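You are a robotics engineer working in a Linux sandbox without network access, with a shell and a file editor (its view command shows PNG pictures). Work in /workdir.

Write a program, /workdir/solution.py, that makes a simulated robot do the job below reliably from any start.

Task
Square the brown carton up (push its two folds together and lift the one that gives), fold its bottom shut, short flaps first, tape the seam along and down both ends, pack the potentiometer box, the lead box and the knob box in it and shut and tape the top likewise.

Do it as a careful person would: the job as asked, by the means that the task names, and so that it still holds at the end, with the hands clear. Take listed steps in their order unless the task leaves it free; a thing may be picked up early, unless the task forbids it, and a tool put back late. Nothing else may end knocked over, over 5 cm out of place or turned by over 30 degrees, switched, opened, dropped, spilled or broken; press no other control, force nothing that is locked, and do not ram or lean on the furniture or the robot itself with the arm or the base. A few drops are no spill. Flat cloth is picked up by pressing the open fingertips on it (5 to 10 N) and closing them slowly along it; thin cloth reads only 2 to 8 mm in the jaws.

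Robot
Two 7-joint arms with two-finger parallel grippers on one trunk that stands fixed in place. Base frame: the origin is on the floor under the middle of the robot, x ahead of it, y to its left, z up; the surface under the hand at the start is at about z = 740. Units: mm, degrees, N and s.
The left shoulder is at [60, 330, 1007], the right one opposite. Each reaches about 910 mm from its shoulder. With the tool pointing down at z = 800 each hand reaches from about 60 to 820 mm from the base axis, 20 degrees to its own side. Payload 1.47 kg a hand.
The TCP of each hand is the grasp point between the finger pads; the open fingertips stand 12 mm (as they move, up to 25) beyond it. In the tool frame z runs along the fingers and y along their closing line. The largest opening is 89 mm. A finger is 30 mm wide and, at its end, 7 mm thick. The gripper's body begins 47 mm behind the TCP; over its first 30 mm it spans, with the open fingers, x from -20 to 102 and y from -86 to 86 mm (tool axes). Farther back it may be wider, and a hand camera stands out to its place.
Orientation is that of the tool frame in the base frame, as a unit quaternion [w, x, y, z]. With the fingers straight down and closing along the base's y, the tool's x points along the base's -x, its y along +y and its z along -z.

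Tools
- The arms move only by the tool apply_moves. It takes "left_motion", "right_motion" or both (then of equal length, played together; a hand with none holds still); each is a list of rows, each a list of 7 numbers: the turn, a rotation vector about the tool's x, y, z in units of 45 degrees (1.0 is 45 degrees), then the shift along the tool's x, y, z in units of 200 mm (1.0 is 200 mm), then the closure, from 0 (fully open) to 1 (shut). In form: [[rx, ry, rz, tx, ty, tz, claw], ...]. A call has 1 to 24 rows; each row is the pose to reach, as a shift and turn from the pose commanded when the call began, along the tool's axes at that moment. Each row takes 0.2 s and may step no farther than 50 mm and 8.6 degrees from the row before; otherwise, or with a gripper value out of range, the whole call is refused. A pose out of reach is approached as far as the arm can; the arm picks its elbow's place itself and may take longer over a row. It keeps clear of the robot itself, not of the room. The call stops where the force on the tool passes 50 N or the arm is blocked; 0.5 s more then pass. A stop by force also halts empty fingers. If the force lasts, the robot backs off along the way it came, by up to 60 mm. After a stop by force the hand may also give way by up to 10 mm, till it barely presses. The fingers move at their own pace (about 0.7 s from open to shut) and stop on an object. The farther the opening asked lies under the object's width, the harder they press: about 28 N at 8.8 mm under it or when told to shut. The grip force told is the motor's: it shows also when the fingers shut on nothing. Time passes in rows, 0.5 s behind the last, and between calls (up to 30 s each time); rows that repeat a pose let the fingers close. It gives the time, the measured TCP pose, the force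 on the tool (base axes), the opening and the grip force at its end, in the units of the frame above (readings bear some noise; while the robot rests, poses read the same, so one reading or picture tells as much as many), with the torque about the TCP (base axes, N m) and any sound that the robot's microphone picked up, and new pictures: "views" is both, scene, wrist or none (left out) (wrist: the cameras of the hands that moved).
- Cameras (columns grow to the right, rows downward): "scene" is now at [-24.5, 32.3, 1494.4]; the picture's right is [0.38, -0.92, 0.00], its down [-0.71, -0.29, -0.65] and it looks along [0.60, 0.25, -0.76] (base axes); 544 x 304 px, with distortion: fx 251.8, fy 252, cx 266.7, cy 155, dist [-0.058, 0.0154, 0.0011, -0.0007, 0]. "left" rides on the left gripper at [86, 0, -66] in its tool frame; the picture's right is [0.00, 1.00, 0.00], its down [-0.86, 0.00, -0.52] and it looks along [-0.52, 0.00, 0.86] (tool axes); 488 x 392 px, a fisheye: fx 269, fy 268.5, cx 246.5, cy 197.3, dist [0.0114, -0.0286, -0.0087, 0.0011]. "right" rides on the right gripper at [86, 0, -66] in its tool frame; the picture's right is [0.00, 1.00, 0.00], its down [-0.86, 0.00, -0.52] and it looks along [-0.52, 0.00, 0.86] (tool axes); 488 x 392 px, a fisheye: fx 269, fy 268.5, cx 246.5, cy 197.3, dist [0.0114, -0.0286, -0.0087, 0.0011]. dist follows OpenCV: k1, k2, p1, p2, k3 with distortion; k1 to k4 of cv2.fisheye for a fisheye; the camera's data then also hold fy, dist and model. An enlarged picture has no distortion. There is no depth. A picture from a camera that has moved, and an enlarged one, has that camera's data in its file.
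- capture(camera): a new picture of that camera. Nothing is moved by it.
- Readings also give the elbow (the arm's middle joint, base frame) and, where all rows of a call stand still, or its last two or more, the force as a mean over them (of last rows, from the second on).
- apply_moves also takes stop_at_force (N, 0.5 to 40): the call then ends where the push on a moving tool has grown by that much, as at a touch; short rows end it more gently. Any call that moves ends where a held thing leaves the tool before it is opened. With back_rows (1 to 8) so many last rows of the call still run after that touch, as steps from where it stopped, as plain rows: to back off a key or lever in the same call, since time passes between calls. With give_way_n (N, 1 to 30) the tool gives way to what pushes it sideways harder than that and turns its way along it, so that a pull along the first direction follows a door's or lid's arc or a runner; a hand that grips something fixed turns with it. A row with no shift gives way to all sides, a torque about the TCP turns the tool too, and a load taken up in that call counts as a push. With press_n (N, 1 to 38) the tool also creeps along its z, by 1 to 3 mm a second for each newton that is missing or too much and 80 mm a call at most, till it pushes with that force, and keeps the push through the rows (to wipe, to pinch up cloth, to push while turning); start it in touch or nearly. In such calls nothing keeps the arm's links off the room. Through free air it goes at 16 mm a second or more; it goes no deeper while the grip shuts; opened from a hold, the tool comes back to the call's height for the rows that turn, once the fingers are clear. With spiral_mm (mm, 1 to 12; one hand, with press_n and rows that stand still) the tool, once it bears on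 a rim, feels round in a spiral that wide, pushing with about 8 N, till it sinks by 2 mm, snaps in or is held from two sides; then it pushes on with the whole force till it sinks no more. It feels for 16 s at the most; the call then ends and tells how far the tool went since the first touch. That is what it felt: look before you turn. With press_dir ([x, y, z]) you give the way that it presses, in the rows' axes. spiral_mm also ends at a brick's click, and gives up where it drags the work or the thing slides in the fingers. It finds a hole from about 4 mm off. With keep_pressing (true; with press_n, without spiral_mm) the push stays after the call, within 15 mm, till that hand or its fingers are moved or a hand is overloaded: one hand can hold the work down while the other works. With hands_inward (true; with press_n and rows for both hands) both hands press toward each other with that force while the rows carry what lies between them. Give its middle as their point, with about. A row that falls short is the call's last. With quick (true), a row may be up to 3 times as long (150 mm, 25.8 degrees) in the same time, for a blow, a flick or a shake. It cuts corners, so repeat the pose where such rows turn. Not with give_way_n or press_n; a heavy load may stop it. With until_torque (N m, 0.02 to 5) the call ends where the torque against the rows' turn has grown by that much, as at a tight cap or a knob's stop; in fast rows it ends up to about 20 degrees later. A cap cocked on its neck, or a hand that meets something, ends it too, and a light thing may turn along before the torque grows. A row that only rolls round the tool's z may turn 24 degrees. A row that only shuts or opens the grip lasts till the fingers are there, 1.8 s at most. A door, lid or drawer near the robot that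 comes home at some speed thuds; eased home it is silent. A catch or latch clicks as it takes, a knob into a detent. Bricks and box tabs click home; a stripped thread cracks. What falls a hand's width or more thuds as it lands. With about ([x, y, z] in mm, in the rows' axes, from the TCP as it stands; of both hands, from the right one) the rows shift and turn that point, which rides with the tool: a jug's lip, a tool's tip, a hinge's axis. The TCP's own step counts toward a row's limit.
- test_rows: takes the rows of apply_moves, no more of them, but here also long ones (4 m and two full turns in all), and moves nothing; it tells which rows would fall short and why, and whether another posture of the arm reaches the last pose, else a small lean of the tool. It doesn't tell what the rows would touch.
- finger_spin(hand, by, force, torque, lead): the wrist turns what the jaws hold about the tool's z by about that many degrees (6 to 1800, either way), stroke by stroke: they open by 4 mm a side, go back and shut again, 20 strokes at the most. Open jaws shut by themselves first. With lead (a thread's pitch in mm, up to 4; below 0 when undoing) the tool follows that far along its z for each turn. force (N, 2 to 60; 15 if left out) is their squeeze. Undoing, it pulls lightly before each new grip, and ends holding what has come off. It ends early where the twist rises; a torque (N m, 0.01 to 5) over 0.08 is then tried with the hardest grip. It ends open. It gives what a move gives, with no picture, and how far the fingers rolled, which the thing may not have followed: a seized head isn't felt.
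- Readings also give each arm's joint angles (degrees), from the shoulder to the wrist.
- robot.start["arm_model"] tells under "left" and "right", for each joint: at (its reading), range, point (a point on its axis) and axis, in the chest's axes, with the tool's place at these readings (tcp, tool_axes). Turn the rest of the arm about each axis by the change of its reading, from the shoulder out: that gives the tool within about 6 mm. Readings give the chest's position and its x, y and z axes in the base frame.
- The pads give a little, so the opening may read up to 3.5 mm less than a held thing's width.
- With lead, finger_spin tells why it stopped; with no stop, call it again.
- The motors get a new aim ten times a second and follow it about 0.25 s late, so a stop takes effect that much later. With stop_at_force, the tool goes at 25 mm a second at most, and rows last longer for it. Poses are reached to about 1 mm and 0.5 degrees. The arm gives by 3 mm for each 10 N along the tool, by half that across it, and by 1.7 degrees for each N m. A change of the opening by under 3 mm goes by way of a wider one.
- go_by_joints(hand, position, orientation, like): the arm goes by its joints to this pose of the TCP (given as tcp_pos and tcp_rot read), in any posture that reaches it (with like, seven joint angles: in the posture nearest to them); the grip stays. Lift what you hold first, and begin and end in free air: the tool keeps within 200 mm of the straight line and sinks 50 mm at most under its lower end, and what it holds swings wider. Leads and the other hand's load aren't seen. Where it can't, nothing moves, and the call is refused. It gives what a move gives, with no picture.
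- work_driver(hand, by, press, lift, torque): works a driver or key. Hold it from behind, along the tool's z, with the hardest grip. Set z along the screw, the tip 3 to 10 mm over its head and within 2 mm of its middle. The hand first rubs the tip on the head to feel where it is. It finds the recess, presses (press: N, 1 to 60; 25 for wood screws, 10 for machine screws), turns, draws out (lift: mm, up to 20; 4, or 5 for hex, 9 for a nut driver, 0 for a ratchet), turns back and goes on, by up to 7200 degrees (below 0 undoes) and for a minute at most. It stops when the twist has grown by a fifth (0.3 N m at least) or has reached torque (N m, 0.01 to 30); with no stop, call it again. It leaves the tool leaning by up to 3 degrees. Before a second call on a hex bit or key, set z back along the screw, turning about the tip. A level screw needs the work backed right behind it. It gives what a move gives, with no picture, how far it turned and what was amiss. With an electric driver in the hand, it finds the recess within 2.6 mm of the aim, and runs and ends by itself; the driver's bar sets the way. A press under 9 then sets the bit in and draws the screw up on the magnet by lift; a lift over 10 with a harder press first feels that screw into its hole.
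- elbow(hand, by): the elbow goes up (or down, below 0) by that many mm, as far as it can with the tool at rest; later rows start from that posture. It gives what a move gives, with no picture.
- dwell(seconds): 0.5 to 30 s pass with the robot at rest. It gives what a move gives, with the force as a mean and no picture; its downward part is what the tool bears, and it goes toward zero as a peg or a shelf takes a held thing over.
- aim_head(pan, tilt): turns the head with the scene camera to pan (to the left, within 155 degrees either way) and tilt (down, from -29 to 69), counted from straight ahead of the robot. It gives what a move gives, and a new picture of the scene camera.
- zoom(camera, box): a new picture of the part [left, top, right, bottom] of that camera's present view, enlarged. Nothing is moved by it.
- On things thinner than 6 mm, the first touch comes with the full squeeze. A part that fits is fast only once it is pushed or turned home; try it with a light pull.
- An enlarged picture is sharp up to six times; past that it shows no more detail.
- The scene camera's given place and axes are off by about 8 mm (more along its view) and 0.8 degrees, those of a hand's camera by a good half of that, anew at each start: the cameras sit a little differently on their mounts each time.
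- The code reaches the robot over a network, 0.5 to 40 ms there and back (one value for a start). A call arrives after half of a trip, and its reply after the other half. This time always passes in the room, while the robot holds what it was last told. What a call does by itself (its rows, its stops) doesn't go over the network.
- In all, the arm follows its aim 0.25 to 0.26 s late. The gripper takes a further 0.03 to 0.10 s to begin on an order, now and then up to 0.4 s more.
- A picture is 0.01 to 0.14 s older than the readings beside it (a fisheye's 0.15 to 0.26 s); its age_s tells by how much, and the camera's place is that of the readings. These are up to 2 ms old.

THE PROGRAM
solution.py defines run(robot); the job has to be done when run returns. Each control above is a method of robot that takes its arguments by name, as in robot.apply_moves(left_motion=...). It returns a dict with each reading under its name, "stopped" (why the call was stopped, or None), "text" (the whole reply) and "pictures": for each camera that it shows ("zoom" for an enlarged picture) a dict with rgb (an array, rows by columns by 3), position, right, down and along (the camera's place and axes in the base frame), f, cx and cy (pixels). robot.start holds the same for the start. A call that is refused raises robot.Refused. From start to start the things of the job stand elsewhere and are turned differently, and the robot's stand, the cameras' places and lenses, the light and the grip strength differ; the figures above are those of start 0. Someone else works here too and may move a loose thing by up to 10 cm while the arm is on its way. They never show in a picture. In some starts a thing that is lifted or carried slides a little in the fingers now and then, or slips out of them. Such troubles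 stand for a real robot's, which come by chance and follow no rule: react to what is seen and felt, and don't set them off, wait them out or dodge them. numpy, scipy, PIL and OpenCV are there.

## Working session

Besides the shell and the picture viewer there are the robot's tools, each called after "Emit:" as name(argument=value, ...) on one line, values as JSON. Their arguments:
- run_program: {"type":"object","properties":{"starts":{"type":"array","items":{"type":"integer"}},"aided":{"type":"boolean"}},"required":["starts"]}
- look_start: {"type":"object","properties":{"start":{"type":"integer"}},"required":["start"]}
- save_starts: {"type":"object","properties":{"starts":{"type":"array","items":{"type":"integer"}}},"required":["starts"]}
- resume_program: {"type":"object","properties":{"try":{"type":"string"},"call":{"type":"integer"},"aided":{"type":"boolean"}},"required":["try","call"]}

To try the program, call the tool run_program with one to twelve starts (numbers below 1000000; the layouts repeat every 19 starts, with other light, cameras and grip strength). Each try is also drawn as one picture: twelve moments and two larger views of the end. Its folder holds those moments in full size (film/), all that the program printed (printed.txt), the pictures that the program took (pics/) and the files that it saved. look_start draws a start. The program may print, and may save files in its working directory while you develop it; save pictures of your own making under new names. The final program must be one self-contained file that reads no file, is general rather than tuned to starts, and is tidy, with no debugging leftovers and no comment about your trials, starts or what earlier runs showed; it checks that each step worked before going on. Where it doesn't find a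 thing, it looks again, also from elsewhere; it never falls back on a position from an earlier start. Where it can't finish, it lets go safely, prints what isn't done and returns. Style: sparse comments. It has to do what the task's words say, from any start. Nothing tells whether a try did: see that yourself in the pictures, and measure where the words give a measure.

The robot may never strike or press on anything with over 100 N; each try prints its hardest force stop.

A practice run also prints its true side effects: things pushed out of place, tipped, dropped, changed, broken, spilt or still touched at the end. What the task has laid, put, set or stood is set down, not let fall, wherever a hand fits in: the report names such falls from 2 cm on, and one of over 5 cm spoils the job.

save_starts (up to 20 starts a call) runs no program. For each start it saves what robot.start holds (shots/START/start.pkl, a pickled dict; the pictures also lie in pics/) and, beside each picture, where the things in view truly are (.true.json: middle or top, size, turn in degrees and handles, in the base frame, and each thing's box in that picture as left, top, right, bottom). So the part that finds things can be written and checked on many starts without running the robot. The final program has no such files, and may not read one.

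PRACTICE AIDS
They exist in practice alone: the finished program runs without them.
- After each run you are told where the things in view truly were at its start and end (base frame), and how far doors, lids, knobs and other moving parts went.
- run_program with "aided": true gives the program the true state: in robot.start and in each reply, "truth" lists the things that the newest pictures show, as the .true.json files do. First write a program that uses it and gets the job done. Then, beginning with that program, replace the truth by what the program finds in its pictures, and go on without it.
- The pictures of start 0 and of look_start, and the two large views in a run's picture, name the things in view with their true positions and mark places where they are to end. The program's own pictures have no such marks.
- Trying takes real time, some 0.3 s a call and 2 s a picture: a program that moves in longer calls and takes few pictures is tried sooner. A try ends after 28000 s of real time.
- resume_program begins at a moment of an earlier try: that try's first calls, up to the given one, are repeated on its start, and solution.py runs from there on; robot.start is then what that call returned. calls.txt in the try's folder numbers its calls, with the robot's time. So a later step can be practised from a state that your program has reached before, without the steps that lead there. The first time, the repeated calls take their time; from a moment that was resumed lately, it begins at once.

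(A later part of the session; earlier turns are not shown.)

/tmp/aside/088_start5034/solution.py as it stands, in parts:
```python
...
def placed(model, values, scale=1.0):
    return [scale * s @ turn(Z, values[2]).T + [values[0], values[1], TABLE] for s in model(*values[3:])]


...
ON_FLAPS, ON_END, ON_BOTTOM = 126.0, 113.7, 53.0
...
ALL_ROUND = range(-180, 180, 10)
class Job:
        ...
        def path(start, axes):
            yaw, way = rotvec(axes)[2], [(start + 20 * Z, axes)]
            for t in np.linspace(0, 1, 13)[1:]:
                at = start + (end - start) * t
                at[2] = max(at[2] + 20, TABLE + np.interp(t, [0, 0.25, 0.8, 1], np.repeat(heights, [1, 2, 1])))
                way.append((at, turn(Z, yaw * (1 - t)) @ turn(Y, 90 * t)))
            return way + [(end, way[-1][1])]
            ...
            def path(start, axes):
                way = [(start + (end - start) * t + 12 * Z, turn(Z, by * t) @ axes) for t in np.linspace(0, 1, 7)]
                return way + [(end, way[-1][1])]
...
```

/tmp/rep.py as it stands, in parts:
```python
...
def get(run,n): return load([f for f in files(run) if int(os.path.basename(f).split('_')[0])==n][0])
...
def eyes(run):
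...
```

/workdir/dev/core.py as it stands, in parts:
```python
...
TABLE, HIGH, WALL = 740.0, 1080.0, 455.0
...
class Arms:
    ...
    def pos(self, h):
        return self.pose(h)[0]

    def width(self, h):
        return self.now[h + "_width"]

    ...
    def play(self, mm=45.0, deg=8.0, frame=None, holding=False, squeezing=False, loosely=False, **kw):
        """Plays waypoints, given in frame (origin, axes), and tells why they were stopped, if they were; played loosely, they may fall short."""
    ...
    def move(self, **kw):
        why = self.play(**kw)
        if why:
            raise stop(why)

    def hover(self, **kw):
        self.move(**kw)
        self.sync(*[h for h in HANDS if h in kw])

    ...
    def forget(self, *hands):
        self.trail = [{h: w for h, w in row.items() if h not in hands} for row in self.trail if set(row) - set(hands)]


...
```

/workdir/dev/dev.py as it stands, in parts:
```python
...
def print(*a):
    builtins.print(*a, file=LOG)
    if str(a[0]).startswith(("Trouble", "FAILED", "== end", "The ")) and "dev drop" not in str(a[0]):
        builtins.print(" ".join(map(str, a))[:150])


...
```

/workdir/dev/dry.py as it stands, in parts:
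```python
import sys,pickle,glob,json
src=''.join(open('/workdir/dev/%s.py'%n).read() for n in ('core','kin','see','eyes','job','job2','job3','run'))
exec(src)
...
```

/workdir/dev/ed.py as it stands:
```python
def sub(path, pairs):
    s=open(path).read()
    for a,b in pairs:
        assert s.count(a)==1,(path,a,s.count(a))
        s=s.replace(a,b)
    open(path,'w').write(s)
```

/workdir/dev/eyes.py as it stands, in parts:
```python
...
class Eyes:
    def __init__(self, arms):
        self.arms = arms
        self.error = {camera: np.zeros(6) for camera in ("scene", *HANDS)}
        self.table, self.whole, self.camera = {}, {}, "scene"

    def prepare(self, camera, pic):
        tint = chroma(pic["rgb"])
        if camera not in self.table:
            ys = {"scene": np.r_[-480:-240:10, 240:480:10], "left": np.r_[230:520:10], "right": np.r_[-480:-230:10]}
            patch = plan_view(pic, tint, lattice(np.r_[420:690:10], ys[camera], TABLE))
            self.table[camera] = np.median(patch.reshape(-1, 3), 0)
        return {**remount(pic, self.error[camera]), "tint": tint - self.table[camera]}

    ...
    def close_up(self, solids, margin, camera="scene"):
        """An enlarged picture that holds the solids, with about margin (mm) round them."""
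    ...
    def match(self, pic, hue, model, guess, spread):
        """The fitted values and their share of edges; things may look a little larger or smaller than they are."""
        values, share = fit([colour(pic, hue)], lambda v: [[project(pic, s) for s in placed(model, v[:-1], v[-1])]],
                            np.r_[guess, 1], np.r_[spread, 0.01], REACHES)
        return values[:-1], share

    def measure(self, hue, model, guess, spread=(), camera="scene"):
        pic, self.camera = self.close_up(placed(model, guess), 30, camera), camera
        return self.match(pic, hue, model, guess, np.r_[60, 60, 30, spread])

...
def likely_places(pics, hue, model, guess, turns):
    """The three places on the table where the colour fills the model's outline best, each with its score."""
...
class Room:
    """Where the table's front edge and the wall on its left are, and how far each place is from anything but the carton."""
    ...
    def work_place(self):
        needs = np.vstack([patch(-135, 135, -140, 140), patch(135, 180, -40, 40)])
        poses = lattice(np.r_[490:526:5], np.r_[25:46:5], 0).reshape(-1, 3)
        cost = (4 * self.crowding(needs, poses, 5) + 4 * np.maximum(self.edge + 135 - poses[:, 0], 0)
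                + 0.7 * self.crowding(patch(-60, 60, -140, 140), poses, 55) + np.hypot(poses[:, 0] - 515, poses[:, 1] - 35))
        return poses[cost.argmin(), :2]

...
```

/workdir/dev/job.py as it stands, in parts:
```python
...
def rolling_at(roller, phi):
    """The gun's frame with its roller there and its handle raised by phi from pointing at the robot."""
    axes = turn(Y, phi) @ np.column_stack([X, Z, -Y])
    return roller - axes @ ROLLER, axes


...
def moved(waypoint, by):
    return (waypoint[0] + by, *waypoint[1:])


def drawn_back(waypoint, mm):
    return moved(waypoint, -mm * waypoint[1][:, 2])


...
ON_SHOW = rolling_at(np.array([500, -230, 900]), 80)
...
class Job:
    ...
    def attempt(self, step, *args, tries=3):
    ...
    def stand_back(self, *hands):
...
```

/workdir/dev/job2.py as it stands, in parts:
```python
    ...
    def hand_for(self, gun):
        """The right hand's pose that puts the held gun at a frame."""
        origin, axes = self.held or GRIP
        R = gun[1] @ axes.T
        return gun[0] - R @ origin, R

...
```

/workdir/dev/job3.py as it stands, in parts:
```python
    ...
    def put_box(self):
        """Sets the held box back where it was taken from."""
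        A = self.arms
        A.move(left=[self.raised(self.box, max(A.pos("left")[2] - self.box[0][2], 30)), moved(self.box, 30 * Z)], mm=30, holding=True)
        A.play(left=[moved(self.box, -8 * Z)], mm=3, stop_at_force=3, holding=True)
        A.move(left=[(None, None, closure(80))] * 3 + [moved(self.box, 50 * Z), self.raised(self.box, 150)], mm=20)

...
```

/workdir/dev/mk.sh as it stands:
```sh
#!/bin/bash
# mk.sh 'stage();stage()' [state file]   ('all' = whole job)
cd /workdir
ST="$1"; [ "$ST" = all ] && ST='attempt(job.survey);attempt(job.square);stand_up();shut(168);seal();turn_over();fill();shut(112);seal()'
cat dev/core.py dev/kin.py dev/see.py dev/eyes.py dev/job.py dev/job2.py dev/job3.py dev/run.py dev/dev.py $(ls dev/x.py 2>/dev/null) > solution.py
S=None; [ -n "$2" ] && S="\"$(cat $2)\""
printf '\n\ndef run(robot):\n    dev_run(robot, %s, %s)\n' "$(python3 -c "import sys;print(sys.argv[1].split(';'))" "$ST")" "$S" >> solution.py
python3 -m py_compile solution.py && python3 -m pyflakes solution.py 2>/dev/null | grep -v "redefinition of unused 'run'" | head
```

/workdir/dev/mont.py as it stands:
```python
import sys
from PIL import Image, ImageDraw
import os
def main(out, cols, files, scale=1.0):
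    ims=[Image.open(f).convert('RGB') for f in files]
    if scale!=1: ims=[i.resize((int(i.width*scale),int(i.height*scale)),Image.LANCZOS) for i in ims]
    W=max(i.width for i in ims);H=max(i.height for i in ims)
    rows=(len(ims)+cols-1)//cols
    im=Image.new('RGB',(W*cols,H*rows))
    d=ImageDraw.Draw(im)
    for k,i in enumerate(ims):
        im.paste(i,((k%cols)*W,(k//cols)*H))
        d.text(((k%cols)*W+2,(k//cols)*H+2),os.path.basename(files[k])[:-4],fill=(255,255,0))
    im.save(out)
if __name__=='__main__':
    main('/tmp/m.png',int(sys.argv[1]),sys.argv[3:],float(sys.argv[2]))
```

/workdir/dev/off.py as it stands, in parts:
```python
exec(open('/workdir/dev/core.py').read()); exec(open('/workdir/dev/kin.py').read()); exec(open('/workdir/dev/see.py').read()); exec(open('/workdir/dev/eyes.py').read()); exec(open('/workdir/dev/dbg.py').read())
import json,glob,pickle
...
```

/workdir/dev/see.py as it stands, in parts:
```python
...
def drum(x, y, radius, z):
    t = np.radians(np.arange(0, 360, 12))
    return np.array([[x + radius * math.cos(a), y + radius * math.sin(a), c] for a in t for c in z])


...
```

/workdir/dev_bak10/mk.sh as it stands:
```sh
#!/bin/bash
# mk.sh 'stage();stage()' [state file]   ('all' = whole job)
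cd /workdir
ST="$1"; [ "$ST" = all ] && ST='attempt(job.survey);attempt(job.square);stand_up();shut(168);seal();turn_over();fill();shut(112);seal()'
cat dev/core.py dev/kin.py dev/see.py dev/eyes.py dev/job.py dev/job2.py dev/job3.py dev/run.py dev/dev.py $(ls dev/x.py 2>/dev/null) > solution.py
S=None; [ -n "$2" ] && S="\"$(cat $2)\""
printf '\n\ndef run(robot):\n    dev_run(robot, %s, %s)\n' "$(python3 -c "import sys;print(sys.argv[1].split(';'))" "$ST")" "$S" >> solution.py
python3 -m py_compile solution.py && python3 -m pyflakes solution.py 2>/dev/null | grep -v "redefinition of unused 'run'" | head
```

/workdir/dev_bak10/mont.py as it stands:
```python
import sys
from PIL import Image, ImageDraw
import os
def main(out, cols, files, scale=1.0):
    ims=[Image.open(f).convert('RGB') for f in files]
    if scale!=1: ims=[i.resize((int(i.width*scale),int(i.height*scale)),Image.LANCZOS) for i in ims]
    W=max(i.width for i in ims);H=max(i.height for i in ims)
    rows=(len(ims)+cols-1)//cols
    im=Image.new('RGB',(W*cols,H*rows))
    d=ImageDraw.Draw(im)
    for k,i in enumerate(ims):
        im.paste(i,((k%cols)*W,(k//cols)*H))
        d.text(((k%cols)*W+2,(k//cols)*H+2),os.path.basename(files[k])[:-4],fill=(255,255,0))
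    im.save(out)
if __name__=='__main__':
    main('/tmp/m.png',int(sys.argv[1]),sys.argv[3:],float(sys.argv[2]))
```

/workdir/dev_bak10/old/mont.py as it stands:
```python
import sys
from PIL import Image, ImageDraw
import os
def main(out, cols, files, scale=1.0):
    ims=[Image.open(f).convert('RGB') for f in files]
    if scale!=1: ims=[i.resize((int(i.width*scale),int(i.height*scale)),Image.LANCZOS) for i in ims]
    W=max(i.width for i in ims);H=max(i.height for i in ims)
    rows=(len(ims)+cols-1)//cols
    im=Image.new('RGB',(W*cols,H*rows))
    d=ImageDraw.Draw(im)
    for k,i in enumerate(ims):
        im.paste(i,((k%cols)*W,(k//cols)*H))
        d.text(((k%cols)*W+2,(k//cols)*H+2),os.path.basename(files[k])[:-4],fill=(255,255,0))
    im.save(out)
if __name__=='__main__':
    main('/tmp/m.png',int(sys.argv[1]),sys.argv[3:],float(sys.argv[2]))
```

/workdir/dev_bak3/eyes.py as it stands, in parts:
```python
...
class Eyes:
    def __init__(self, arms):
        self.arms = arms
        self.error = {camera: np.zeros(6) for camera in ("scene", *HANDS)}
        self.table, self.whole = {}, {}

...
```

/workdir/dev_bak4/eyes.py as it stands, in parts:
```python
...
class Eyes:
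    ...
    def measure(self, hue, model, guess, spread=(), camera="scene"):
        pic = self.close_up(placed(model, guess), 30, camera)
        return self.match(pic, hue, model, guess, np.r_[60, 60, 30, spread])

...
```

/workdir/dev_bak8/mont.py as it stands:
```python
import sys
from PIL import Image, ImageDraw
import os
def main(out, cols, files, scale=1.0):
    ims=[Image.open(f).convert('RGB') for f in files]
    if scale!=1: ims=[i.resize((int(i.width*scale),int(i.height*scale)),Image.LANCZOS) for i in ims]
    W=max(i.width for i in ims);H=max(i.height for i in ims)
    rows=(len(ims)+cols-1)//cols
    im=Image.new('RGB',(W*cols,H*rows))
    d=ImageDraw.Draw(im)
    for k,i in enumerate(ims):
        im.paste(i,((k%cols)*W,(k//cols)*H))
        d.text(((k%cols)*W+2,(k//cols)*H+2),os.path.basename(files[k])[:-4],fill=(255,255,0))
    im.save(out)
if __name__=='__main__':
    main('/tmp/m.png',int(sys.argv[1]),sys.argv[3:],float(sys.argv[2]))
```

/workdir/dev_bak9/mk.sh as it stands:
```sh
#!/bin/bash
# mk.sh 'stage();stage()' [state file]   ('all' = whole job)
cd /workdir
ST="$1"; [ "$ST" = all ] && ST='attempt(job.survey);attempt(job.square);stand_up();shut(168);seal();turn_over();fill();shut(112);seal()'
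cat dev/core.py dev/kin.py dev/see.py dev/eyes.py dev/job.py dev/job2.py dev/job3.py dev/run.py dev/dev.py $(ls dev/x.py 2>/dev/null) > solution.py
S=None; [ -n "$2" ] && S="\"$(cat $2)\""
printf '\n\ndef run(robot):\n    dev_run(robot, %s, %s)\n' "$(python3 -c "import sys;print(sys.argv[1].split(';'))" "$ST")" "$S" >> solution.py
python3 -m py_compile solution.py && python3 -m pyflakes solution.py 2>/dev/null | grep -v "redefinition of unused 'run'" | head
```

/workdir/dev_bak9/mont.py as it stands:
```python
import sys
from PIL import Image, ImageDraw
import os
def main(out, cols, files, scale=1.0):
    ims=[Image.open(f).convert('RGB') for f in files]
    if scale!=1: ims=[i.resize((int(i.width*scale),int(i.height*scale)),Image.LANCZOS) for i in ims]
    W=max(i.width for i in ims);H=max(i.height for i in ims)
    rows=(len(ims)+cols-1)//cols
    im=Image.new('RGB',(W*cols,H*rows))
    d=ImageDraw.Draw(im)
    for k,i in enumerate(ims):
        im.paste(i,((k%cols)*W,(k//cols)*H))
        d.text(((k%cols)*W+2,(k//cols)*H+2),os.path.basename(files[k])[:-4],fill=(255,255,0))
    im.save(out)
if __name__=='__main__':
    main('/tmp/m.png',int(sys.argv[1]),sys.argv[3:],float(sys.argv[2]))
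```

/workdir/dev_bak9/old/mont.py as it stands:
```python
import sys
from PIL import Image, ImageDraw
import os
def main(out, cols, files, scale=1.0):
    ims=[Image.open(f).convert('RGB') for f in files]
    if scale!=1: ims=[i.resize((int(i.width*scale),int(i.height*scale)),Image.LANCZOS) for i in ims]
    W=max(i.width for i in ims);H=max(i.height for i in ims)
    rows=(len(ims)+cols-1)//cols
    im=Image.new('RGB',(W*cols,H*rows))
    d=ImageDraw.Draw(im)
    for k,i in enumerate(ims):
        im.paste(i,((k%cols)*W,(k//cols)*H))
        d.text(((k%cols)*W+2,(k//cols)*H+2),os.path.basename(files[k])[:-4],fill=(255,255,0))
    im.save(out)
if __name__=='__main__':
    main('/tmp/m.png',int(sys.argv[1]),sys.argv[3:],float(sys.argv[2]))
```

```bash
cd /workdir && python3 - <<'EOF'
import sys; sys.path.insert(0,'/workdir/dev')
from ed import sub
sub('/workdir/dev/eyes.py',[('self.table, self.whole, self.camera = {}, {}, "scene"','self.table, self.whole = {}, {}'),
('pic, self.camera = self.close_up(placed(model, guess), 30, camera), camera','pic = self.close_up(placed(model, guess), 30, camera)')])
EOF
cat > /tmp/r4.py <<'EOF'
exec(open('/tmp/rep.py').read())
import pickle,base64,zlib
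run='088_start5034'; E=eyes(run)
W=E.prepare('scene',get(run,30)); 
for st,sc in likely_places([W],'gun',gun_model,np.array([520.,-350,0]),ALL_ROUND):
    gun,s=E.match(E.prepare('scene',get(run,31)),'gun',gun_model,st,[60,60,30]); print(gun,s); break
room=Room(E.prepare('scene',get(run,32)),gun); print(room.edge,room.wall)
whole={'scene':{**{k:v for k,v in W.items() if k!='tint'},'rgb':np.zeros_like(W['rgb'])}}
job=dict(carton=np.array([524.,38,1]),gun=gun,place=room.work_place(),clearing=np.array([max(room.edge+175,550),-270,0.]),edge=room.edge,wall=room.wall,middle=ON_FLAPS,flaps=np.array([90.,90,50,50]),skew=0.,astray=True)
d=dict(count=173,job=job,eyes=dict(error=E.error,table=E.table,whole=whole),arms={})
open('/tmp/s5034.txt','w').write(base64.b64encode(zlib.compress(pickle.dumps(d))).decode())
EOF
python3 /tmp/r4.py && dev/mk.sh 'lost(job);attempt(job.tidy_gun);attempt(job.pick_gun)' /tmp/s5034.txt
```

```text
[ 701.57 -379.96   29.74] 0.6508640994440619
428.0 492.0
```

Emit:
resume_program(try="088_start5034", call=173)

```text
start 5034: the program ran to its end; ended at 599 s after 122 calls; force stops 0; side effects: tape gun is still touched; picture: runs/089_start5034/film.png
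truly, at the start (base frame, mm): brown carton middle [576.0, 62.0, 742.0], turned -87.0 degrees; potentiometer box middle [616.0, 397.0, 760.0], turned 94.0 degrees; brown carton inside top [531.0, 60.0, 818.0], turned -87.0 degrees; lead box middle [715.0, 262.0, 760.0], turned 34.0 degrees; knob box middle [782.0, 390.0, 760.0], turned -137.0 degrees; brown carton back bottom flap middle [494.0, -92.0, 751.0], turned to 0.0 degrees (shut 90.0, open 0.0); brown carton back wall middle [583.0, -88.0, 751.0], turned to 178.0 degrees (shut 90.0, open 0.0); brown carton front bottom flap middle [487.0, 57.0, 742.0], turned to 0.0 degrees (shut 90.0, open 0.0); brown carton left bottom flap middle [489.0, 93.0, 748.0], turned to 0.0 degrees (shut 90.0, open 0.0); brown carton left wall middle [574.0, 97.0, 748.0], turned to 2.0 degrees (shut 90.0, open 0.0); brown carton back top flap middle [672.0, -83.0, 751.0], turned to 0.0 degrees (shut 90.0, open 0.0); brown carton front top flap middle [664.0, 66.0, 742.0], turned to 0.0 degrees (shut 90.0, open 0.0); brown carton left top flap middle [659.0, 101.0, 748.0], turned to 0.0 degrees (shut 90.0, open 0.0)
truly, at the end (base frame, mm): brown carton middle [523.0, -39.0, 866.0], turned 1.0 degrees; potentiometer box middle [616.0, 397.0, 760.0], turned 94.0 degrees; brown carton inside top [521.0, 38.0, 911.0], turned 1.0 degrees; lead box middle [715.0, 262.0, 760.0], turned 34.0 degrees; knob box middle [782.0, 390.0, 760.0], turned -137.0 degrees; red tape gun middle [531.0, -229.0, 1047.0], turned 7.0 degrees; brown carton front bottom flap middle [522.0, -10.0, 942.0], turned to 49.6 degrees (shut 90.0, open 0.0); brown carton left bottom flap middle [450.0, 35.0, 911.0], turned to 93.1 degrees (shut 90.0, open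 0.0); brown carton back bottom flap middle [526.0, 85.0, 941.0], turned to 50.5 degrees (shut 90.0, open 0.0); brown carton right bottom flap middle [598.0, 40.0, 906.0], turned to 100.5 degrees (shut 90.0, open 0.0); brown carton left wall middle [412.0, 36.0, 866.0], turned to 88.0 degrees (shut 90.0, open 0.0); brown carton front top flap middle [523.0, -39.0, 778.0], turned to 0.6 degrees (shut 90.0, open 0.0); brown carton back wall middle [525.0, 114.0, 866.0], turned to 92.0 degrees (shut 90.0, open 0.0); brown carton left top flap middle [412.0, 36.0, 782.0], turned to -0.0 degrees (shut 90.0, open 0.0); brown carton right top flap middle [636.0, 39.0, 782.0], turned to 0.0 degrees (shut 90.0, open 0.0)
truly, parts that move: brown carton back bottom flap turns from 90 (shut) to 0 (open) degrees: 0 at the start, 0 to 89.1 on the way, 50.5 at the end; brown carton back wall turns from 90 (shut) to 0 (open) degrees: 178 at the start, 45 to 178 on the way, 92 at the end; brown carton front bottom flap turns from 90 (shut) to 0 (open) degrees: 0 at the start, 0 to 87.6 on the way, 49.6 at the end; brown carton left bottom flap turns from 90 (shut) to 0 (open) degrees: 0 at the start, 0 to 160.8 on the way, 93.1 at the end; brown carton left wall turns from 90 (shut) to 0 (open) degrees: 2 at the start, 2 to 135 on the way, 88 at the end; brown carton back top flap turns from 90 (shut) to 0 (open) degrees: 0 at the start, 0 to 0.9 on the way, 0.9 at the end; brown carton front top flap turns from 90 (shut) to 0 (open) degrees: 0 at the start, -0.6 to 0.8 on the way, 0.6 at the end; brown carton left top flap turns from 90 (shut) to 0 (open) degrees: 0 at the start, 0 to 0 on the way, -0 at the end
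Trouble: a move was stopped: stopped in row 7 (right hand): the held thing left the tool; the commanded pose is now the measured one
== end: call 295 t=599
```

```bash
cd /workdir; cut -c1-170 runs/089_start5034/log.txt | head -50
```

```text
== 0_lost: call 173 t=320
== 1_tidy_gun: call 174 t=320
    ('scene', 'right') [(0.55, 1)] tape gun [805.0, -80.0, -135.3, 802.9, -73.4, -138.8, 34.9] [0.35]
carton [524.2, 35.7, 0.7, -1.6, 90.0, 90.1, 49.9, 49.7] [0.85]
    at drag_gun:1296 take_hold:1248 call 181
  trouble t=320 l e[0, 0, 0] F[-0.2, 0.1, 0.3] w88 r e[0, 0, 0] F[0.9, 0.9, -0.3] w89
    hands in carton's frame [-72. 235. 480.] [ -77. -305.  480.]
reach right [2.0, 2.9, -0.0, -9.6] [0.85]
  pinched t=377 l e[0, 0, 0] F[0.4, 0.4, 0.1] w88 r e[-1, 0, 2] F[0.1, -0.3, -0.7] w0
  pulled t=381 l e[0, 0, 0] F[0.7, 0.5, -0.4] w88 r e[0, 0, 0] F[0.9, 1.4, 10.3] w0
    ('scene', 'right') [(0.59, 1), (0.38, 1), (0.38, 0)] tape gun [810.0, -180.0, -135.3, 802.2, -178.0, -138.7, 41.5] [0.42]
carton [523.9, 35.9, 0.8, -2.0, 90.0, 90.1, 50.2, 49.5] [0.91]
reach right [23.0, 4.9, 1.0, -8.7] [0.91]
    at drag_gun:1296 take_hold:1244 move:189 call 202
  trouble t=414 l e[0, 0, 0] F[-0.4, 0.3, -0.1] w88 r e[0, 0, 0] F[0.2, -0.1, 0.5] w55
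    hands in carton's frame [-71. 235. 480.] [ 300. -198.   79.]
reach right [2.0, 2.1, -2.1, -9.6] [0.91]
  pinched t=448 l e[0, 0, 0] F[0.6, -0.5, 0.2] w88 r e[-2, 1, 1] F[-0.7, -0.3, -1.3] w0
  pulled t=453 l e[0, 0, 0] F[0.8, 0.4, 0.0] w88 r e[0, 0, 0] F[2.9, 1.8, 9.8] w0
    ('scene', 'right') [(0.59, 1), (0.4, 1), (0.38, 1)] tape gun [675.0, -245.0, -140.3, 670.3, -242.3, -140.6, 17.5] [0.14]
carton [523.9, 35.9, 0.8, -2.1, 90.0, 90.1, 50.4, 49.2] [0.92]
reach right [16.0, 0.0, 0.0, -10.0] [0.92]
  pinched t=472 l e[0, 0, 0] F[-0.3, 0.3, 0.1] w88 r e[-1, 1, 0] F[-0.5, 0.1, -0.6] w22
  dragged t=485 l e[0, 0, 0] F[0.9, 0.4, 0.6] w88 r e[-2, 1, 1] F[-0.8, 0.2, 2.4] w22
    ('scene', 'right') [(0.41, 1)] tape gun [600.0, -270.0, -0.3, 597.7, -271.8, -0.7, 34.1] [0.34]
carton [524.0, 36.0, 0.8, -2.1, 90.0, 90.1, 50.3, 49.3] [0.92]
  right gun pinched t=504 l e[0, 0, 0] F[-0.6, -1.2, -0.3] w88 r e[3, 0, 1] F[-1.2, 0.1, 5.1] w22
  touched -20 t=515 l e[0, 0, 0] F[1.0, -0.8, -0.6] w88 r e[0, 0, 0] F[0.5, -1.1, -0.8] w22
    ('scene', 'right') [(0.67, 0), (0.46, 4), (0.45, 2), (0.39, 1)] tape gun [600.0, -255.0, -5.3, 595.5, -254.7, -3.9, 59.2] [0.31]
carton [524.0, 36.0, 0.8, -2.1, 90.0, 90.1, 50.2, 49.2] [0.92]
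reach right [10.0, 0.0, 0.0, -10.0] [0.92]
  pinched t=541 l e[0, 0, 0] F[-0.1, -0.4, 0.1] w88 r e[-1, 0, -1] F[1.2, -0.2, 1.0] w22
  dragged t=550 l e[0, 0, 0] F[-0.2, -0.4, 0.0] w88 r e[0, 2, -3] F[-0.2, 0.2, -3.6] w22
tape gun [698.7, -377.8, 30.2, 0.0, 0.0, 1.0] [0.66]
== 2_pick_gun: call 267 t=558
tape gun [698.7, -377.8, 30.2, 0.0, 0.0, 1.0] [0.66]
unmoved? right 0.25 [3.1, -1.4, 0.4] [0.25]
unmoved? scene 0.54 [-0.4, -0.0, -0.1] [0.54]
  gripped t=567 l e[0, 0, 0] F[-0.4, 0.3, 0.5] w88 r e[2, 1, 0] F[0.0, -0.6, 0.1] w22
Trouble: a move was stopped: stopped in row 7 (right hand): the held thing left the tool; the commanded pose is now the measured one
    at pick_gun:1363 hover:192 move:189 call 277
  trouble t=570 l e[0, 2, 1] F[0.6, 0.4, 1.0] w89 r e[0, 0, 0] F[2.4, 2.1, 1.2] w0
    hands in carton's frame [-71. 236. 481.] [ 133. -402.  105.]
tape gun [709.0, -369.7, 30.7, 0.0, 0.0, 1.0] [0.67]
unmoved? right 0.24 [4.5, 0.3, -0.1] [0.24]
unmoved? scene 0.53 [-0.1, -0.2, 0.0] [0.53]
  gripped t=586 l e[0, 1, 0] F[-0.2, -0.5, -0.4] w88 r e[0, 2, -1] F[0.8, -0.3, 0.8] w22
in hand [ 8.1  2.2 -1.3] 0.30 
== end: call 295 t=599
```

View /workdir/runs/089_start5034/film.png

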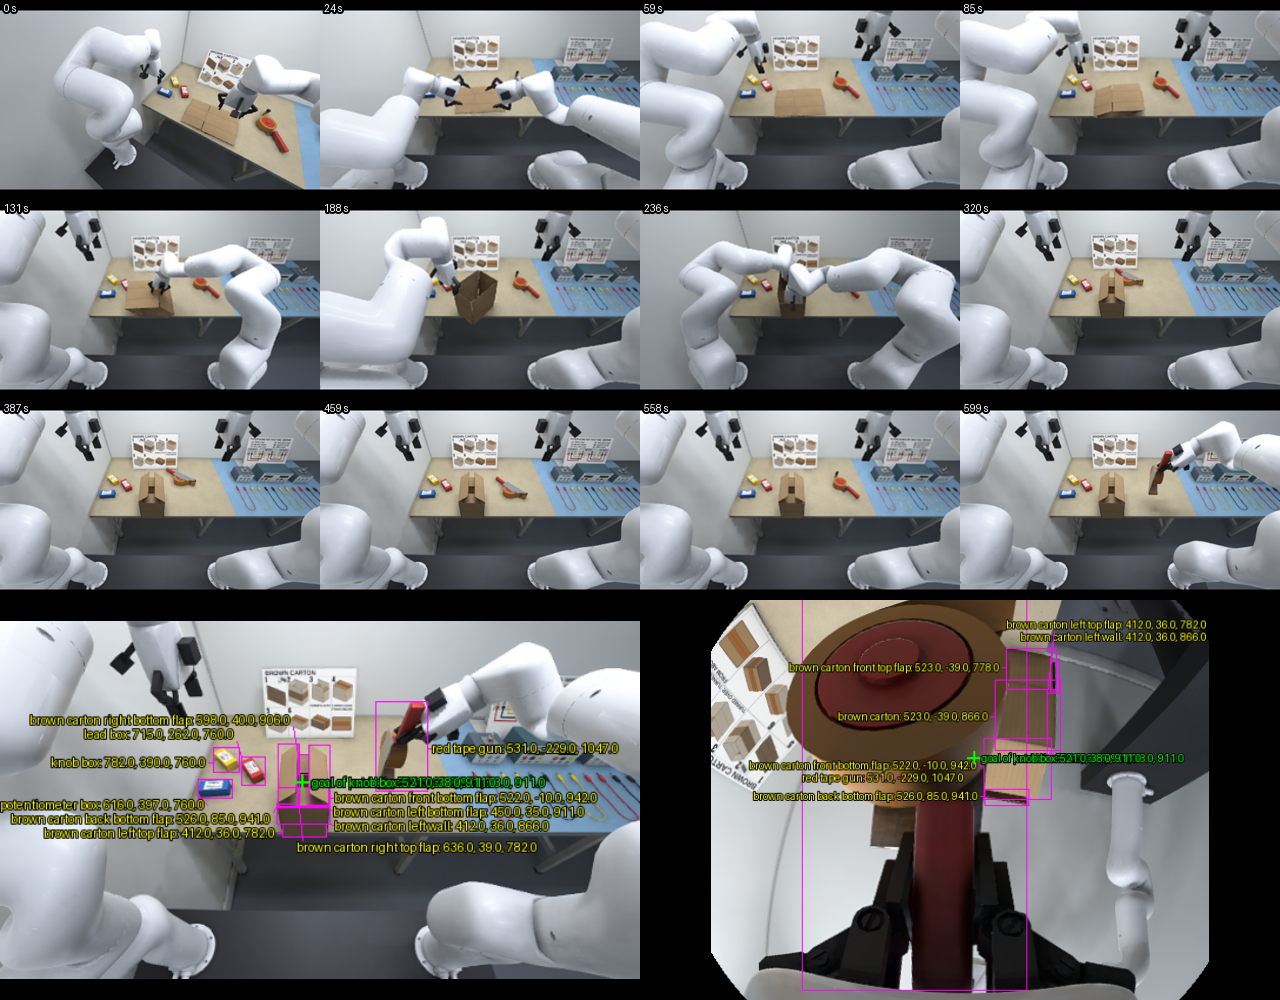

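```bash
cd /workdir
cat >> dev/x.py <<'EOF'


def edgetest(job):
    """dev: wrong box height; gun set on its edge and toppled by its roll"""
    A = job.arms
    job.see_standing, job.gap_to = (lambda *a: None), (lambda points: 100)
    see = job.see_box
    job.see_box = lambda name: (see(name)[0], 52)
    print("The box came as", job.attempt(job.grip_box, "potentiometer box"), A.width("left"), A.pos("left")[2])
    A.move(left=[moved(job.box, 30 * Z)], mm=10, holding=True)
    job.put_box(); job.box = None; job.stand_back()
    topple = job.topple_gun
    def by_roll(corners, axes, side):
        ok = topple(corners[:60], axes, side)
        print("The roll was gripped:", ok)
        return ok
    job.topple_gun = by_roll
    for phi in (130, 158):
        job.attempt(job.pick_gun)
        axes = rolling_at(np.zeros(3), phi)[1]
        low = (np.vstack([drum(35.5, 9, 53, (5, 54)), drum(141.8, -51.5, 12, (4, 54))]) @ axes[2]).min()
        down = job.hand_for((np.array([560, -290, TABLE - low]), axes))
        way = [job.hand_for(ON_SHOW), moved(down, 80 * Z), moved(down, 20 * Z), moved(down, -8 * Z)]
        A.prepare("right", way + [drawn_back(down, 120)])
        A.hover(right=way[1:3], mm=30, deg=6, holding=True)
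        A.play(right=way[3:], mm=3, stop_at_force=4, holding=True)
        A.forget("right"); job.held = job.shown = None
        A.move(right=[(None, None, 0.0)] * 6 + [drawn_back(A.cmd["right"], 120)], mm=15)
        job.attempt(job.tidy_gun)
EOF
dev/mk.sh 'attempt(job.survey);edgetest(job)'
```

```text
(no output)
```

Emit:
run_program(starts=[433,2,8], aided=true)

```text
start 433: the program ran to its end; ended at 87 s after 68 calls; force stops 0; side effects: tape gun is still touched; picture: runs/090_start433/film.png
truly, at the start (base frame, mm): brown carton middle [442.0, -21.0, 742.0], turned -106.0 degrees; potentiometer box middle [440.0, 246.0, 760.0], turned 152.0 degrees; brown carton inside top [399.0, -9.0, 818.0], turned -106.0 degrees; lead box middle [659.0, 374.0, 760.0], turned 166.0 degrees; knob box middle [675.0, 253.0, 760.0], turned 17.0 degrees; brown carton left wall middle [452.0, 12.0, 748.0], turned to 2.0 degrees (shut 90.0, open 0.0); brown carton left top flap middle [533.0, -11.0, 748.0], turned to 0.0 degrees (shut 90.0, open 0.0); brown carton front top flap middle [527.0, -46.0, 742.0], turned to 0.0 degrees (shut 90.0, open 0.0); brown carton back wall middle [400.0, -165.0, 751.0], turned to 178.0 degrees (shut 90.0, open 0.0); brown carton back top flap middle [485.0, -190.0, 751.0], turned to 0.0 degrees (shut 90.0, open 0.0); brown carton left bottom flap middle [370.0, 36.0, 748.0], turned to 0.0 degrees (shut 90.0, open 0.0); brown carton front bottom flap middle [356.0, 4.0, 742.0], turned to 0.0 degrees (shut 90.0, open 0.0); brown carton back bottom flap middle [315.0, -140.0, 751.0], turned to 0.0 degrees (shut 90.0, open 0.0); carton leaflet middle [825.0, -30.0, 873.0], turned -78.0 degrees; red tape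 gun middle [527.0, -421.0, 769.0], turned 20.0 degrees
truly, at the end (base frame, mm): brown carton middle [442.0, -21.0, 742.0], turned -106.0 degrees; potentiometer box middle [440.0, 243.0, 760.0], turned 152.0 degrees; brown carton inside top [399.0, -9.0, 818.0], turned -106.0 degrees; lead box middle [659.0, 374.0, 760.0], turned 166.0 degrees; knob box middle [675.0, 253.0, 760.0], turned 17.0 degrees; red tape gun middle [528.0, -227.0, 1049.0], turned 9.0 degrees; brown carton back top flap middle [485.0, -190.0, 751.0], turned to 0.0 degrees (shut 90.0, open 0.0); brown carton right top flap middle [472.0, -223.0, 744.0], turned to -0.0 degrees (shut 90.0, open 0.0); brown carton back wall middle [400.0, -165.0, 751.0], turned to 178.0 degrees (shut 90.0, open 0.0); brown carton right wall middle [390.0, -199.0, 744.0], turned to 2.0 degrees (shut 90.0, open 0.0); brown carton front top flap middle [527.0, -46.0, 742.0], turned to 0.0 degrees (shut 90.0, open 0.0); brown carton back bottom flap middle [315.0, -140.0, 751.0], turned to 0.0 degrees (shut 90.0, open 0.0); brown carton right bottom flap middle [309.0, -175.0, 744.0], turned to -0.0 degrees (shut 90.0, open 0.0); brown carton left top flap middle [533.0, -11.0, 748.0], turned to 0.0 degrees (shut 90.0, open 0.0); brown carton left wall middle [452.0, 12.0, 748.0], turned to 2.0 degrees (shut 90.0, open 0.0)
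truly, parts that move: brown carton left wall turns from 90 (shut) to 0 (open) degrees: 2 at the start, 2 to 2 on the way, 2 at the end; brown carton left top flap turns from 90 (shut) to 0 (open) degrees: 0 at the start, 0 to 0 on the way, 0 at the end; brown carton front top flap turns from 90 (shut) to 0 (open) degrees: 0 at the start, 0 to 0 on the way, 0 at the end; brown carton back wall turns from 90 (shut) to 0 (open) degrees: 178 at the start, 178 to 178 on the way, 178 at the end; brown carton back top flap turns from 90 (shut) to 0 (open) degrees: 0 at the start, 0 to 0 on the way, 0 at the end; brown carton left bottom flap turns from 90 (shut) to 0 (open) degrees: 0 at the start, 0 to 0 on the way, 0 at the end; brown carton front bottom flap turns from 90 (shut) to 0 (open) degrees: 0 at the start, 0 to 0 on the way, 0 at the end; brown carton back bottom flap turns from 90 (shut) to 0 (open) degrees: 0 at the start, 0 to 0 on the way, 0 at the end
The box came as (40, -90) 51.8 781.9
FAILED ['File "solution.py", line 1846, in dev_run', 'File "<string>", line 1, in <module>', 'File "solution.py", line 2067, in edgetest', 'File "solu

start 2: the program ran to its end; ended at 89 s after 63 calls; force stops 0; side effects: tape gun is still touched; picture: runs/090_start2/film.png
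truly, at the start (base frame, mm): brown carton middle [488.0, 153.0, 742.0], turned -86.0 degrees; potentiometer box middle [382.0, 337.0, 760.0], turned 104.0 degrees; brown carton inside top [444.0, 150.0, 818.0], turned -86.0 degrees; lead box middle [595.0, 304.0, 760.0], turned -1.0 degrees; knob box middle [603.0, 405.0, 760.0], turned 16.0 degrees; brown carton back bottom flap middle [409.0, -2.0, 751.0], turned to 0.0 degrees (shut 90.0, open 0.0); brown carton back wall middle [498.0, 4.0, 751.0], turned to 178.0 degrees (shut 90.0, open 0.0); brown carton front bottom flap middle [400.0, 147.0, 742.0], turned to 0.0 degrees (shut 90.0, open 0.0); brown carton left bottom flap middle [401.0, 183.0, 748.0], turned to 0.0 degrees (shut 90.0, open 0.0); brown carton left wall middle [486.0, 188.0, 748.0], turned to 2.0 degrees (shut 90.0, open 0.0); brown carton back top flap middle [587.0, 10.0, 751.0], turned to 0.0 degrees (shut 90.0, open 0.0); brown carton front top flap middle [577.0, 159.0, 742.0], turned to 0.0 degrees (shut 90.0, open 0.0); brown carton left top flap middle [571.0, 194.0, 748.0], turned to 0.0 degrees (shut 90.0, open 0.0)
truly, at the end (base frame, mm): brown carton middle [488.0, 153.0, 742.0], turned -86.0 degrees; potentiometer box middle [382.0, 337.0, 760.0], turned 104.0 degrees; brown carton inside top [444.0, 150.0, 818.0], turned -86.0 degrees; lead box middle [595.0, 304.0, 760.0], turned -1.0 degrees; knob box middle [603.0, 405.0, 760.0], turned 16.0 degrees; red tape gun middle [526.0, -229.0, 1050.0], turned 7.0 degrees; brown carton right bottom flap middle [416.0, -37.0, 744.0], turned to -0.0 degrees (shut 90.0, open 0.0); brown carton back wall middle [498.0, 4.0, 751.0], turned to 178.0 degrees (shut 90.0, open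 0.0); brown carton back bottom flap middle [409.0, -2.0, 751.0], turned to 0.0 degrees (shut 90.0, open 0.0); brown carton back top flap middle [587.0, 10.0, 751.0], turned to 0.0 degrees (shut 90.0, open 0.0)
truly, parts that move: brown carton back bottom flap turns from 90 (shut) to 0 (open) degrees: 0 at the start, 0 to 0 on the way, 0 at the end; brown carton back wall turns from 90 (shut) to 0 (open) degrees: 178 at the start, 178 to 178 on the way, 178 at the end; brown carton front bottom flap turns from 90 (shut) to 0 (open) degrees: 0 at the start, 0 to 0 on the way, 0 at the end; brown carton left bottom flap turns from 90 (shut) to 0 (open) degrees: 0 at the start, 0 to 0 on the way, 0 at the end; brown carton left wall turns from 90 (shut) to 0 (open) degrees: 2 at the start, 2 to 2 on the way, 2 at the end; brown carton back top flap turns from 90 (shut) to 0 (open) degrees: 0 at the start, 0 to 0 on the way, 0 at the end; brown carton front top flap turns from 90 (shut) to 0 (open) degrees: 0 at the start, 0 to 0 on the way, 0 at the end; brown carton left top flap turns from 90 (shut) to 0 (open) degrees: 0 at the start, 0 to 0 on the way, 0 at the end
The box came as (40, -90) 52.1 784.1
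FAILED ['File "solution.py", line 1846, in dev_run', 'File "<string>", line 1, in <module>', 'File "solution.py", line 2067, in edgetest', 'File "solu

start 8: the program ran to its end; ended at 126 s after 83 calls; force stops 0; side effects: tape gun is still touched; picture: runs/090_start8/film.png
truly, at the start (base frame, mm): brown carton middle [392.0, 52.0, 742.0], turned -72.0 degrees; potentiometer box middle [388.0, 383.0, 760.0], turned 42.0 degrees; brown carton inside top [349.0, 38.0, 818.0], turned -72.0 degrees; lead box middle [534.0, 306.0, 760.0], turned -93.0 degrees; knob box middle [662.0, 289.0, 760.0], turned -143.0 degrees; brown carton front top flap middle [476.0, 79.0, 742.0], turned to 0.0 degrees (shut 90.0, open 0.0); brown carton left top flap middle [462.0, 111.0, 748.0], turned to 0.0 degrees (shut 90.0, open 0.0); brown carton left wall middle [381.0, 85.0, 748.0], turned to 2.0 degrees (shut 90.0, open 0.0); brown carton back top flap middle [522.0, -63.0, 751.0], turned to 0.0 degrees (shut 90.0, open 0.0); brown carton back wall middle [437.0, -91.0, 751.0], turned to 178.0 degrees (shut 90.0, open 0.0); brown carton left bottom flap middle [300.0, 59.0, 748.0], turned to 0.0 degrees (shut 90.0, open 0.0); brown carton front bottom flap middle [307.0, 25.0, 742.0], turned to 0.0 degrees (shut 90.0, open 0.0); brown carton back bottom flap middle [353.0, -118.0, 751.0], turned to 0.0 degrees (shut 90.0, open 0.0); carton leaflet middle [816.0, -5.0, 873.0], turned -81.0 degrees; red tape gun middle [505.0, -340.0, 769.0], turned -9.0 degrees
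truly, at the end (base frame, mm): brown carton middle [392.0, 52.0, 742.0], turned -72.0 degrees; potentiometer box middle [438.0, 341.0, 760.0], turned 41.0 degrees; brown carton inside top [349.0, 38.0, 818.0], turned -72.0 degrees; lead box middle [534.0, 306.0, 760.0], turned -93.0 degrees; knob box middle [662.0, 289.0, 760.0], turned -143.0 degrees; red tape gun middle [523.0, -181.0, 1061.0], turned 72.0 degrees; brown carton right wall middle [448.0, -124.0, 744.0], turned to 2.0 degrees (shut 90.0, open 0.0); brown carton right top flap middle [529.0, -98.0, 744.0], turned to -0.0 degrees (shut 90.0, open 0.0); brown carton back wall middle [437.0, -91.0, 751.0], turned to 178.0 degrees (shut 90.0, open 0.0); brown carton right bottom flap middle [367.0, -150.0, 744.0], turned to -0.0 degrees (shut 90.0, open 0.0); brown carton back top flap middle [522.0, -63.0, 751.0], turned to 0.0 degrees (shut 90.0, open 0.0); brown carton back bottom flap middle [353.0, -118.0, 751.0], turned to 0.0 degrees (shut 90.0, open 0.0)
truly, parts that move: brown carton front top flap turns from 90 (shut) to 0 (open) degrees: 0 at the start, 0 to 0 on the way, 0 at the end; brown carton left top flap turns from 90 (shut) to 0 (open) degrees: 0 at the start, 0 to 0 on the way, 0 at the end; brown carton left wall turns from 90 (shut) to 0 (open) degrees: 2 at the start, 2 to 2 on the way, 2 at the end; brown carton back top flap turns from 90 (shut) to 0 (open) degrees: 0 at the start, 0 to 0 on the way, 0 at the end; brown carton back wall turns from 90 (shut) to 0 (open) degrees: 178 at the start, 178 to 178 on the way, 178 at the end; brown carton left bottom flap turns from 90 (shut) to 0 (open) degrees: 0 at the start, 0 to 0 on the way, 0 at the end; brown carton front bottom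 flap turns from 90 (shut) to 0 (open) degrees: 0 at the start, 0 to 0 on the way, 0 at the end; brown carton back bottom flap turns from 90 (shut) to 0 (open) degrees: 0 at the start, 0 to 0 on the way, 0 at the end
Trouble: a move was stopped: stopped in row 8 (left hand): the force on the tool changed by as much as was asked; the commanded pose now lies on the r
The box came as (40, -90) 52.1 779.5
FAILED ['File "solution.py", line 1846, in dev_run', 'File "<string>", line 1, in <module>', 'File "solution.py", line 2067, in edgetest', 'File "solu
```

```bash
cd /workdir && for s in 433 2 8; do echo == $s; tail -n +5 runs/090_start$s/log.txt | cut -c1-330; done
```

```text
== 433
place [515.0, 35.0, 276.0, 488.0] [0.75]
== 1_edgetest: call 27 t=28
lead box [654.1, 366.7, -14.9, 40.0] true [659.0, 374.0, 760.0] 166.0  [0.89]
knob box [671.4, 252.5, 16.7, 40.0] true [675.0, 253.0, 760.0] 17.0  [0.89]
potentiometer box [439.6, 242.3, -28.3, 40.0] true [440.0, 246.0, 760.0] 152.0  [0.90]
box costs [439.6, 242.3, -28.3, 52.0, 39.2, 54.2] [0.90]
unmoved? left 0.35 [-3.9, 0.3, -0.0] [0.35]
  gripped t=49 l e[-1, 1, 1] F[0.3, 0.9, 0.8] w52 r e[0, 0, 0] F[-0.2, 0.2, -0.5] w89
  gripped t=54 l e[0, 1, 0] F[-0.1, 0.1, 0.4] w52 r e[0, 0, 0] F[-0.1, 0.0, 0.0] w89
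The box came as (40, -90) 51.8 781.9
tape gun [523.0, -416.5, 20.6, 0.0, 0.0, 1.0] [0.74]
unmoved? right 0.26 [1.0, -3.5, 0.9] [0.26]
  gripped t=75 l e[0, 0, 0] F[-1.1, -0.3, -0.2] w89 r e[1, 0, 2] F[1.1, -0.9, 1.8] w22
in hand [ 8.6 -5.2 -1.6] 0.35 centre err [-6.5 -0.   3.3] handle [-100.   -16.9   32. ]
FAILED ['File "solution.py", line 1846, in dev_run', 'File "<string>", line 1, in <module>', 'File "solution.py", line 2067, in edgetest', 'File "solution.py", line 127, in prepare'] <run_path>.Failed: the right hand can't reach its work
  failed t=86 l e[0, 0, 0] F[-0.3, -1.1, -0.6] w89 r e[0, 0, 0] F[-0.6, 0.0, -4.1] w22
[ 125.5   15.6 -130.6   83.7   12.5  106.2   87.4] [  1.9 -12.9  -8.6 117.3  42.3  75.8  68.8]
== 2
place [515.0, 35.0, 276.0, 592.0] [0.52]
== 1_edgetest: call 28 t=31
lead box [595.2, 301.2, -1.1, 40.0] true [595.0, 304.0, 760.0] -1.0  [0.90]
knob box [602.9, 401.6, 15.6, 40.0] true [603.0, 405.0, 760.0] 16.0  [0.83]
potentiometer box [383.1, 334.8, -76.0, 40.0] true [382.0, 337.0, 760.0] 104.0  [0.92]
box costs [383.1, 334.8, -76.0, 52.0, 31.8, 36.9] [0.92]
unmoved? left 0.34 [3.4, 5.3, -0.1] [0.34]
  gripped t=51 l e[0, 0, 1] F[0.4, 0.3, 0.4] w52 r e[0, 0, 0] F[0.0, 0.5, -0.2] w89
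  gripped t=55 l e[0, 0, 2] F[0.0, -0.6, 0.7] w52 r e[0, 0, 0] F[0.2, -0.2, -0.5] w89
The box came as (40, -90) 52.1 784.1
tape gun [498.7, -273.5, 10.0, 0.0, 0.0, 1.0] [0.62]
unmoved? right 0.28 [0.9, 0.1, 0.8] [0.28]
  gripped t=78 l e[0, 0, 0] F[-0.1, 0.4, 0.4] w89 r e[1, 0, 0] F[0.1, -0.1, 0.0] w22
in hand [-0.4 -1.9 -0.7] 0.30 centre err [-1.9  0.   1.9] handle [-95.3 -16.9  31.5]
FAILED ['File "solution.py", line 1846, in dev_run', 'File "<string>", line 1, in <module>', 'File "solution.py", line 2067, in edgetest', 'File "solution.py", line 127, in prepare'] <run_path>.Failed: the right hand can't reach its work
  failed t=88 l e[0, 0, 0] F[0.7, 0.0, 0.6] w89 r e[0, 0, 0] F[-0.2, -0.2, -3.5] w22
[ 125.7   15.3 -130.5   83.5   12.1  106.3   87.7] [-14.4 -12.3   5.6 117.   45.2  78.5  66. ]
== 8
place [515.0, 35.0, 280.0, 492.0] [0.60]
== 1_edgetest: call 28 t=32
lead box [535.5, 304.8, -93.4, 40.0] true [534.0, 306.0, 760.0] -93.0  [0.91]
knob box [663.2, 287.9, 37.2, 40.0] true [662.0, 289.0, 760.0] -143.0  [0.61]
potentiometer box [389.4, 381.6, 41.5, 40.0] true [388.0, 383.0, 760.0] 42.0  [0.90]
box costs [389.4, 381.6, 41.5, 52.0, 79.4, 136.3] [0.90]
unmoved? left 0.38 [-4.1, 3.3, 0.3] [0.38]
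Trouble: a move was stopped: stopped in row 8 (left hand): the force on the tool changed by as much as was asked; the commanded pose now lies on the row's line, as far along as the tool got
    at grip_box:1607 move:189 call 41
  trouble t=55 l e[0, 0, 0] F[-0.3, 0.0, 2.7] w80 r e[0, 1, 0] F[-0.3, -0.3, 0.6] w89
    hands in carton's frame [ 91. 311.  57.] [ -47. -325.  480.]
lead box [535.7, 304.7, -93.4, 40.0] true [534.0, 306.0, 760.0] -93.0  [0.91]
knob box [663.1, 288.0, 37.3, 40.0] true [662.0, 289.0, 760.0] -143.0  [0.62]
potentiometer box [436.4, 342.9, 41.1, 40.0] true [435.0, 345.0, 760.0] 41.0  [0.90]
box costs [436.4, 342.9, 41.1, 52.0, 111.6, 115.7] [0.90]
unmoved? left 0.38 [-4.2, 2.6, 0.1] [0.38]
  gripped t=90 l e[3, -1, -2] F[0.5, -0.1, 0.6] w52 r e[0, 1, 0] F[0.5, -0.9, -0.3] w89
  gripped t=94 l e[3, 0, -2] F[-1.6, -0.6, 1.5] w52 r e[0, 1, 0] F[0.8, 0.1, -0.6] w89
The box came as (40, -90) 52.1 779.5
tape gun [506.8, -337.9, -9.3, 0.0, 0.0, 1.0] [0.60]
unmoved? right 0.21 [-0.9, -0.1, 0.4] [0.21]
unmoved? scene 0.38 [-0.4, -0.5, 0.7] [0.38]
  gripped t=115 l e[0, 0, 0] F[0.0, 0.1, 0.1] w89 r e[-1, 1, 1] F[0.3, -0.3, 0.1] w22
in hand [ 4.6  0.7 -2.1] 0.10 centre err [-12.9  -0.4 -47.3] handle [-98.7 -16.9  20.4]
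FAILED ['File "solution.py", line 1846, in dev_run', 'File "<string>", line 1, in <module>', 'File "solution.py", line 2067, in edgetest', 'File "solution.py", line 127, in prepare'] <run_path>.Failed: the right hand can't reach its work
  failed t=126 l e[0, 0, 0] F[0.5, -0.4, -0.5] w89 r e[0, 0, 0] F[-0.3, 0.3, -4.8] w22
[ 125.9   15.5 -130.7   83.7   12.1  106.1   87.4] [ 17.1 -14.1 -21.9 117.9  39.3  73.8  70.8]
```

```bash
cd /workdir && ls runs/090_start8 runs/090_start8/film | tr '\n' ' '; python3 dev/mont.py 2 1 runs/090_start8/grip_*.png runs/090_start2/grip_*.png runs/090_start8/film/1[01]_*.png
```

```text
runs/090_start8: calls.txt film film.png fit_025.png fit_027.png fit_030.png fit_032.png fit_034.png fit_040.png fit_049.png fit_051.png fit_053.png fit_059.png fit_071.png fit_075.png fit_076.png grip_0125.png log.txt pics printed.txt solution.py state_0_survey.txt state_1_edgetest.txt trouble_041_scene.png trouble_042_left.png trouble_043_right.png  runs/090_start8/film: 00_0s.png 01_16s.png 02_21s.png 03_33s.png 04_33s.png 05_44s.png 06_67s.png 07_71s.png 08_85s.png 09_104s.png 10_117s.png 11_126s.png 
```

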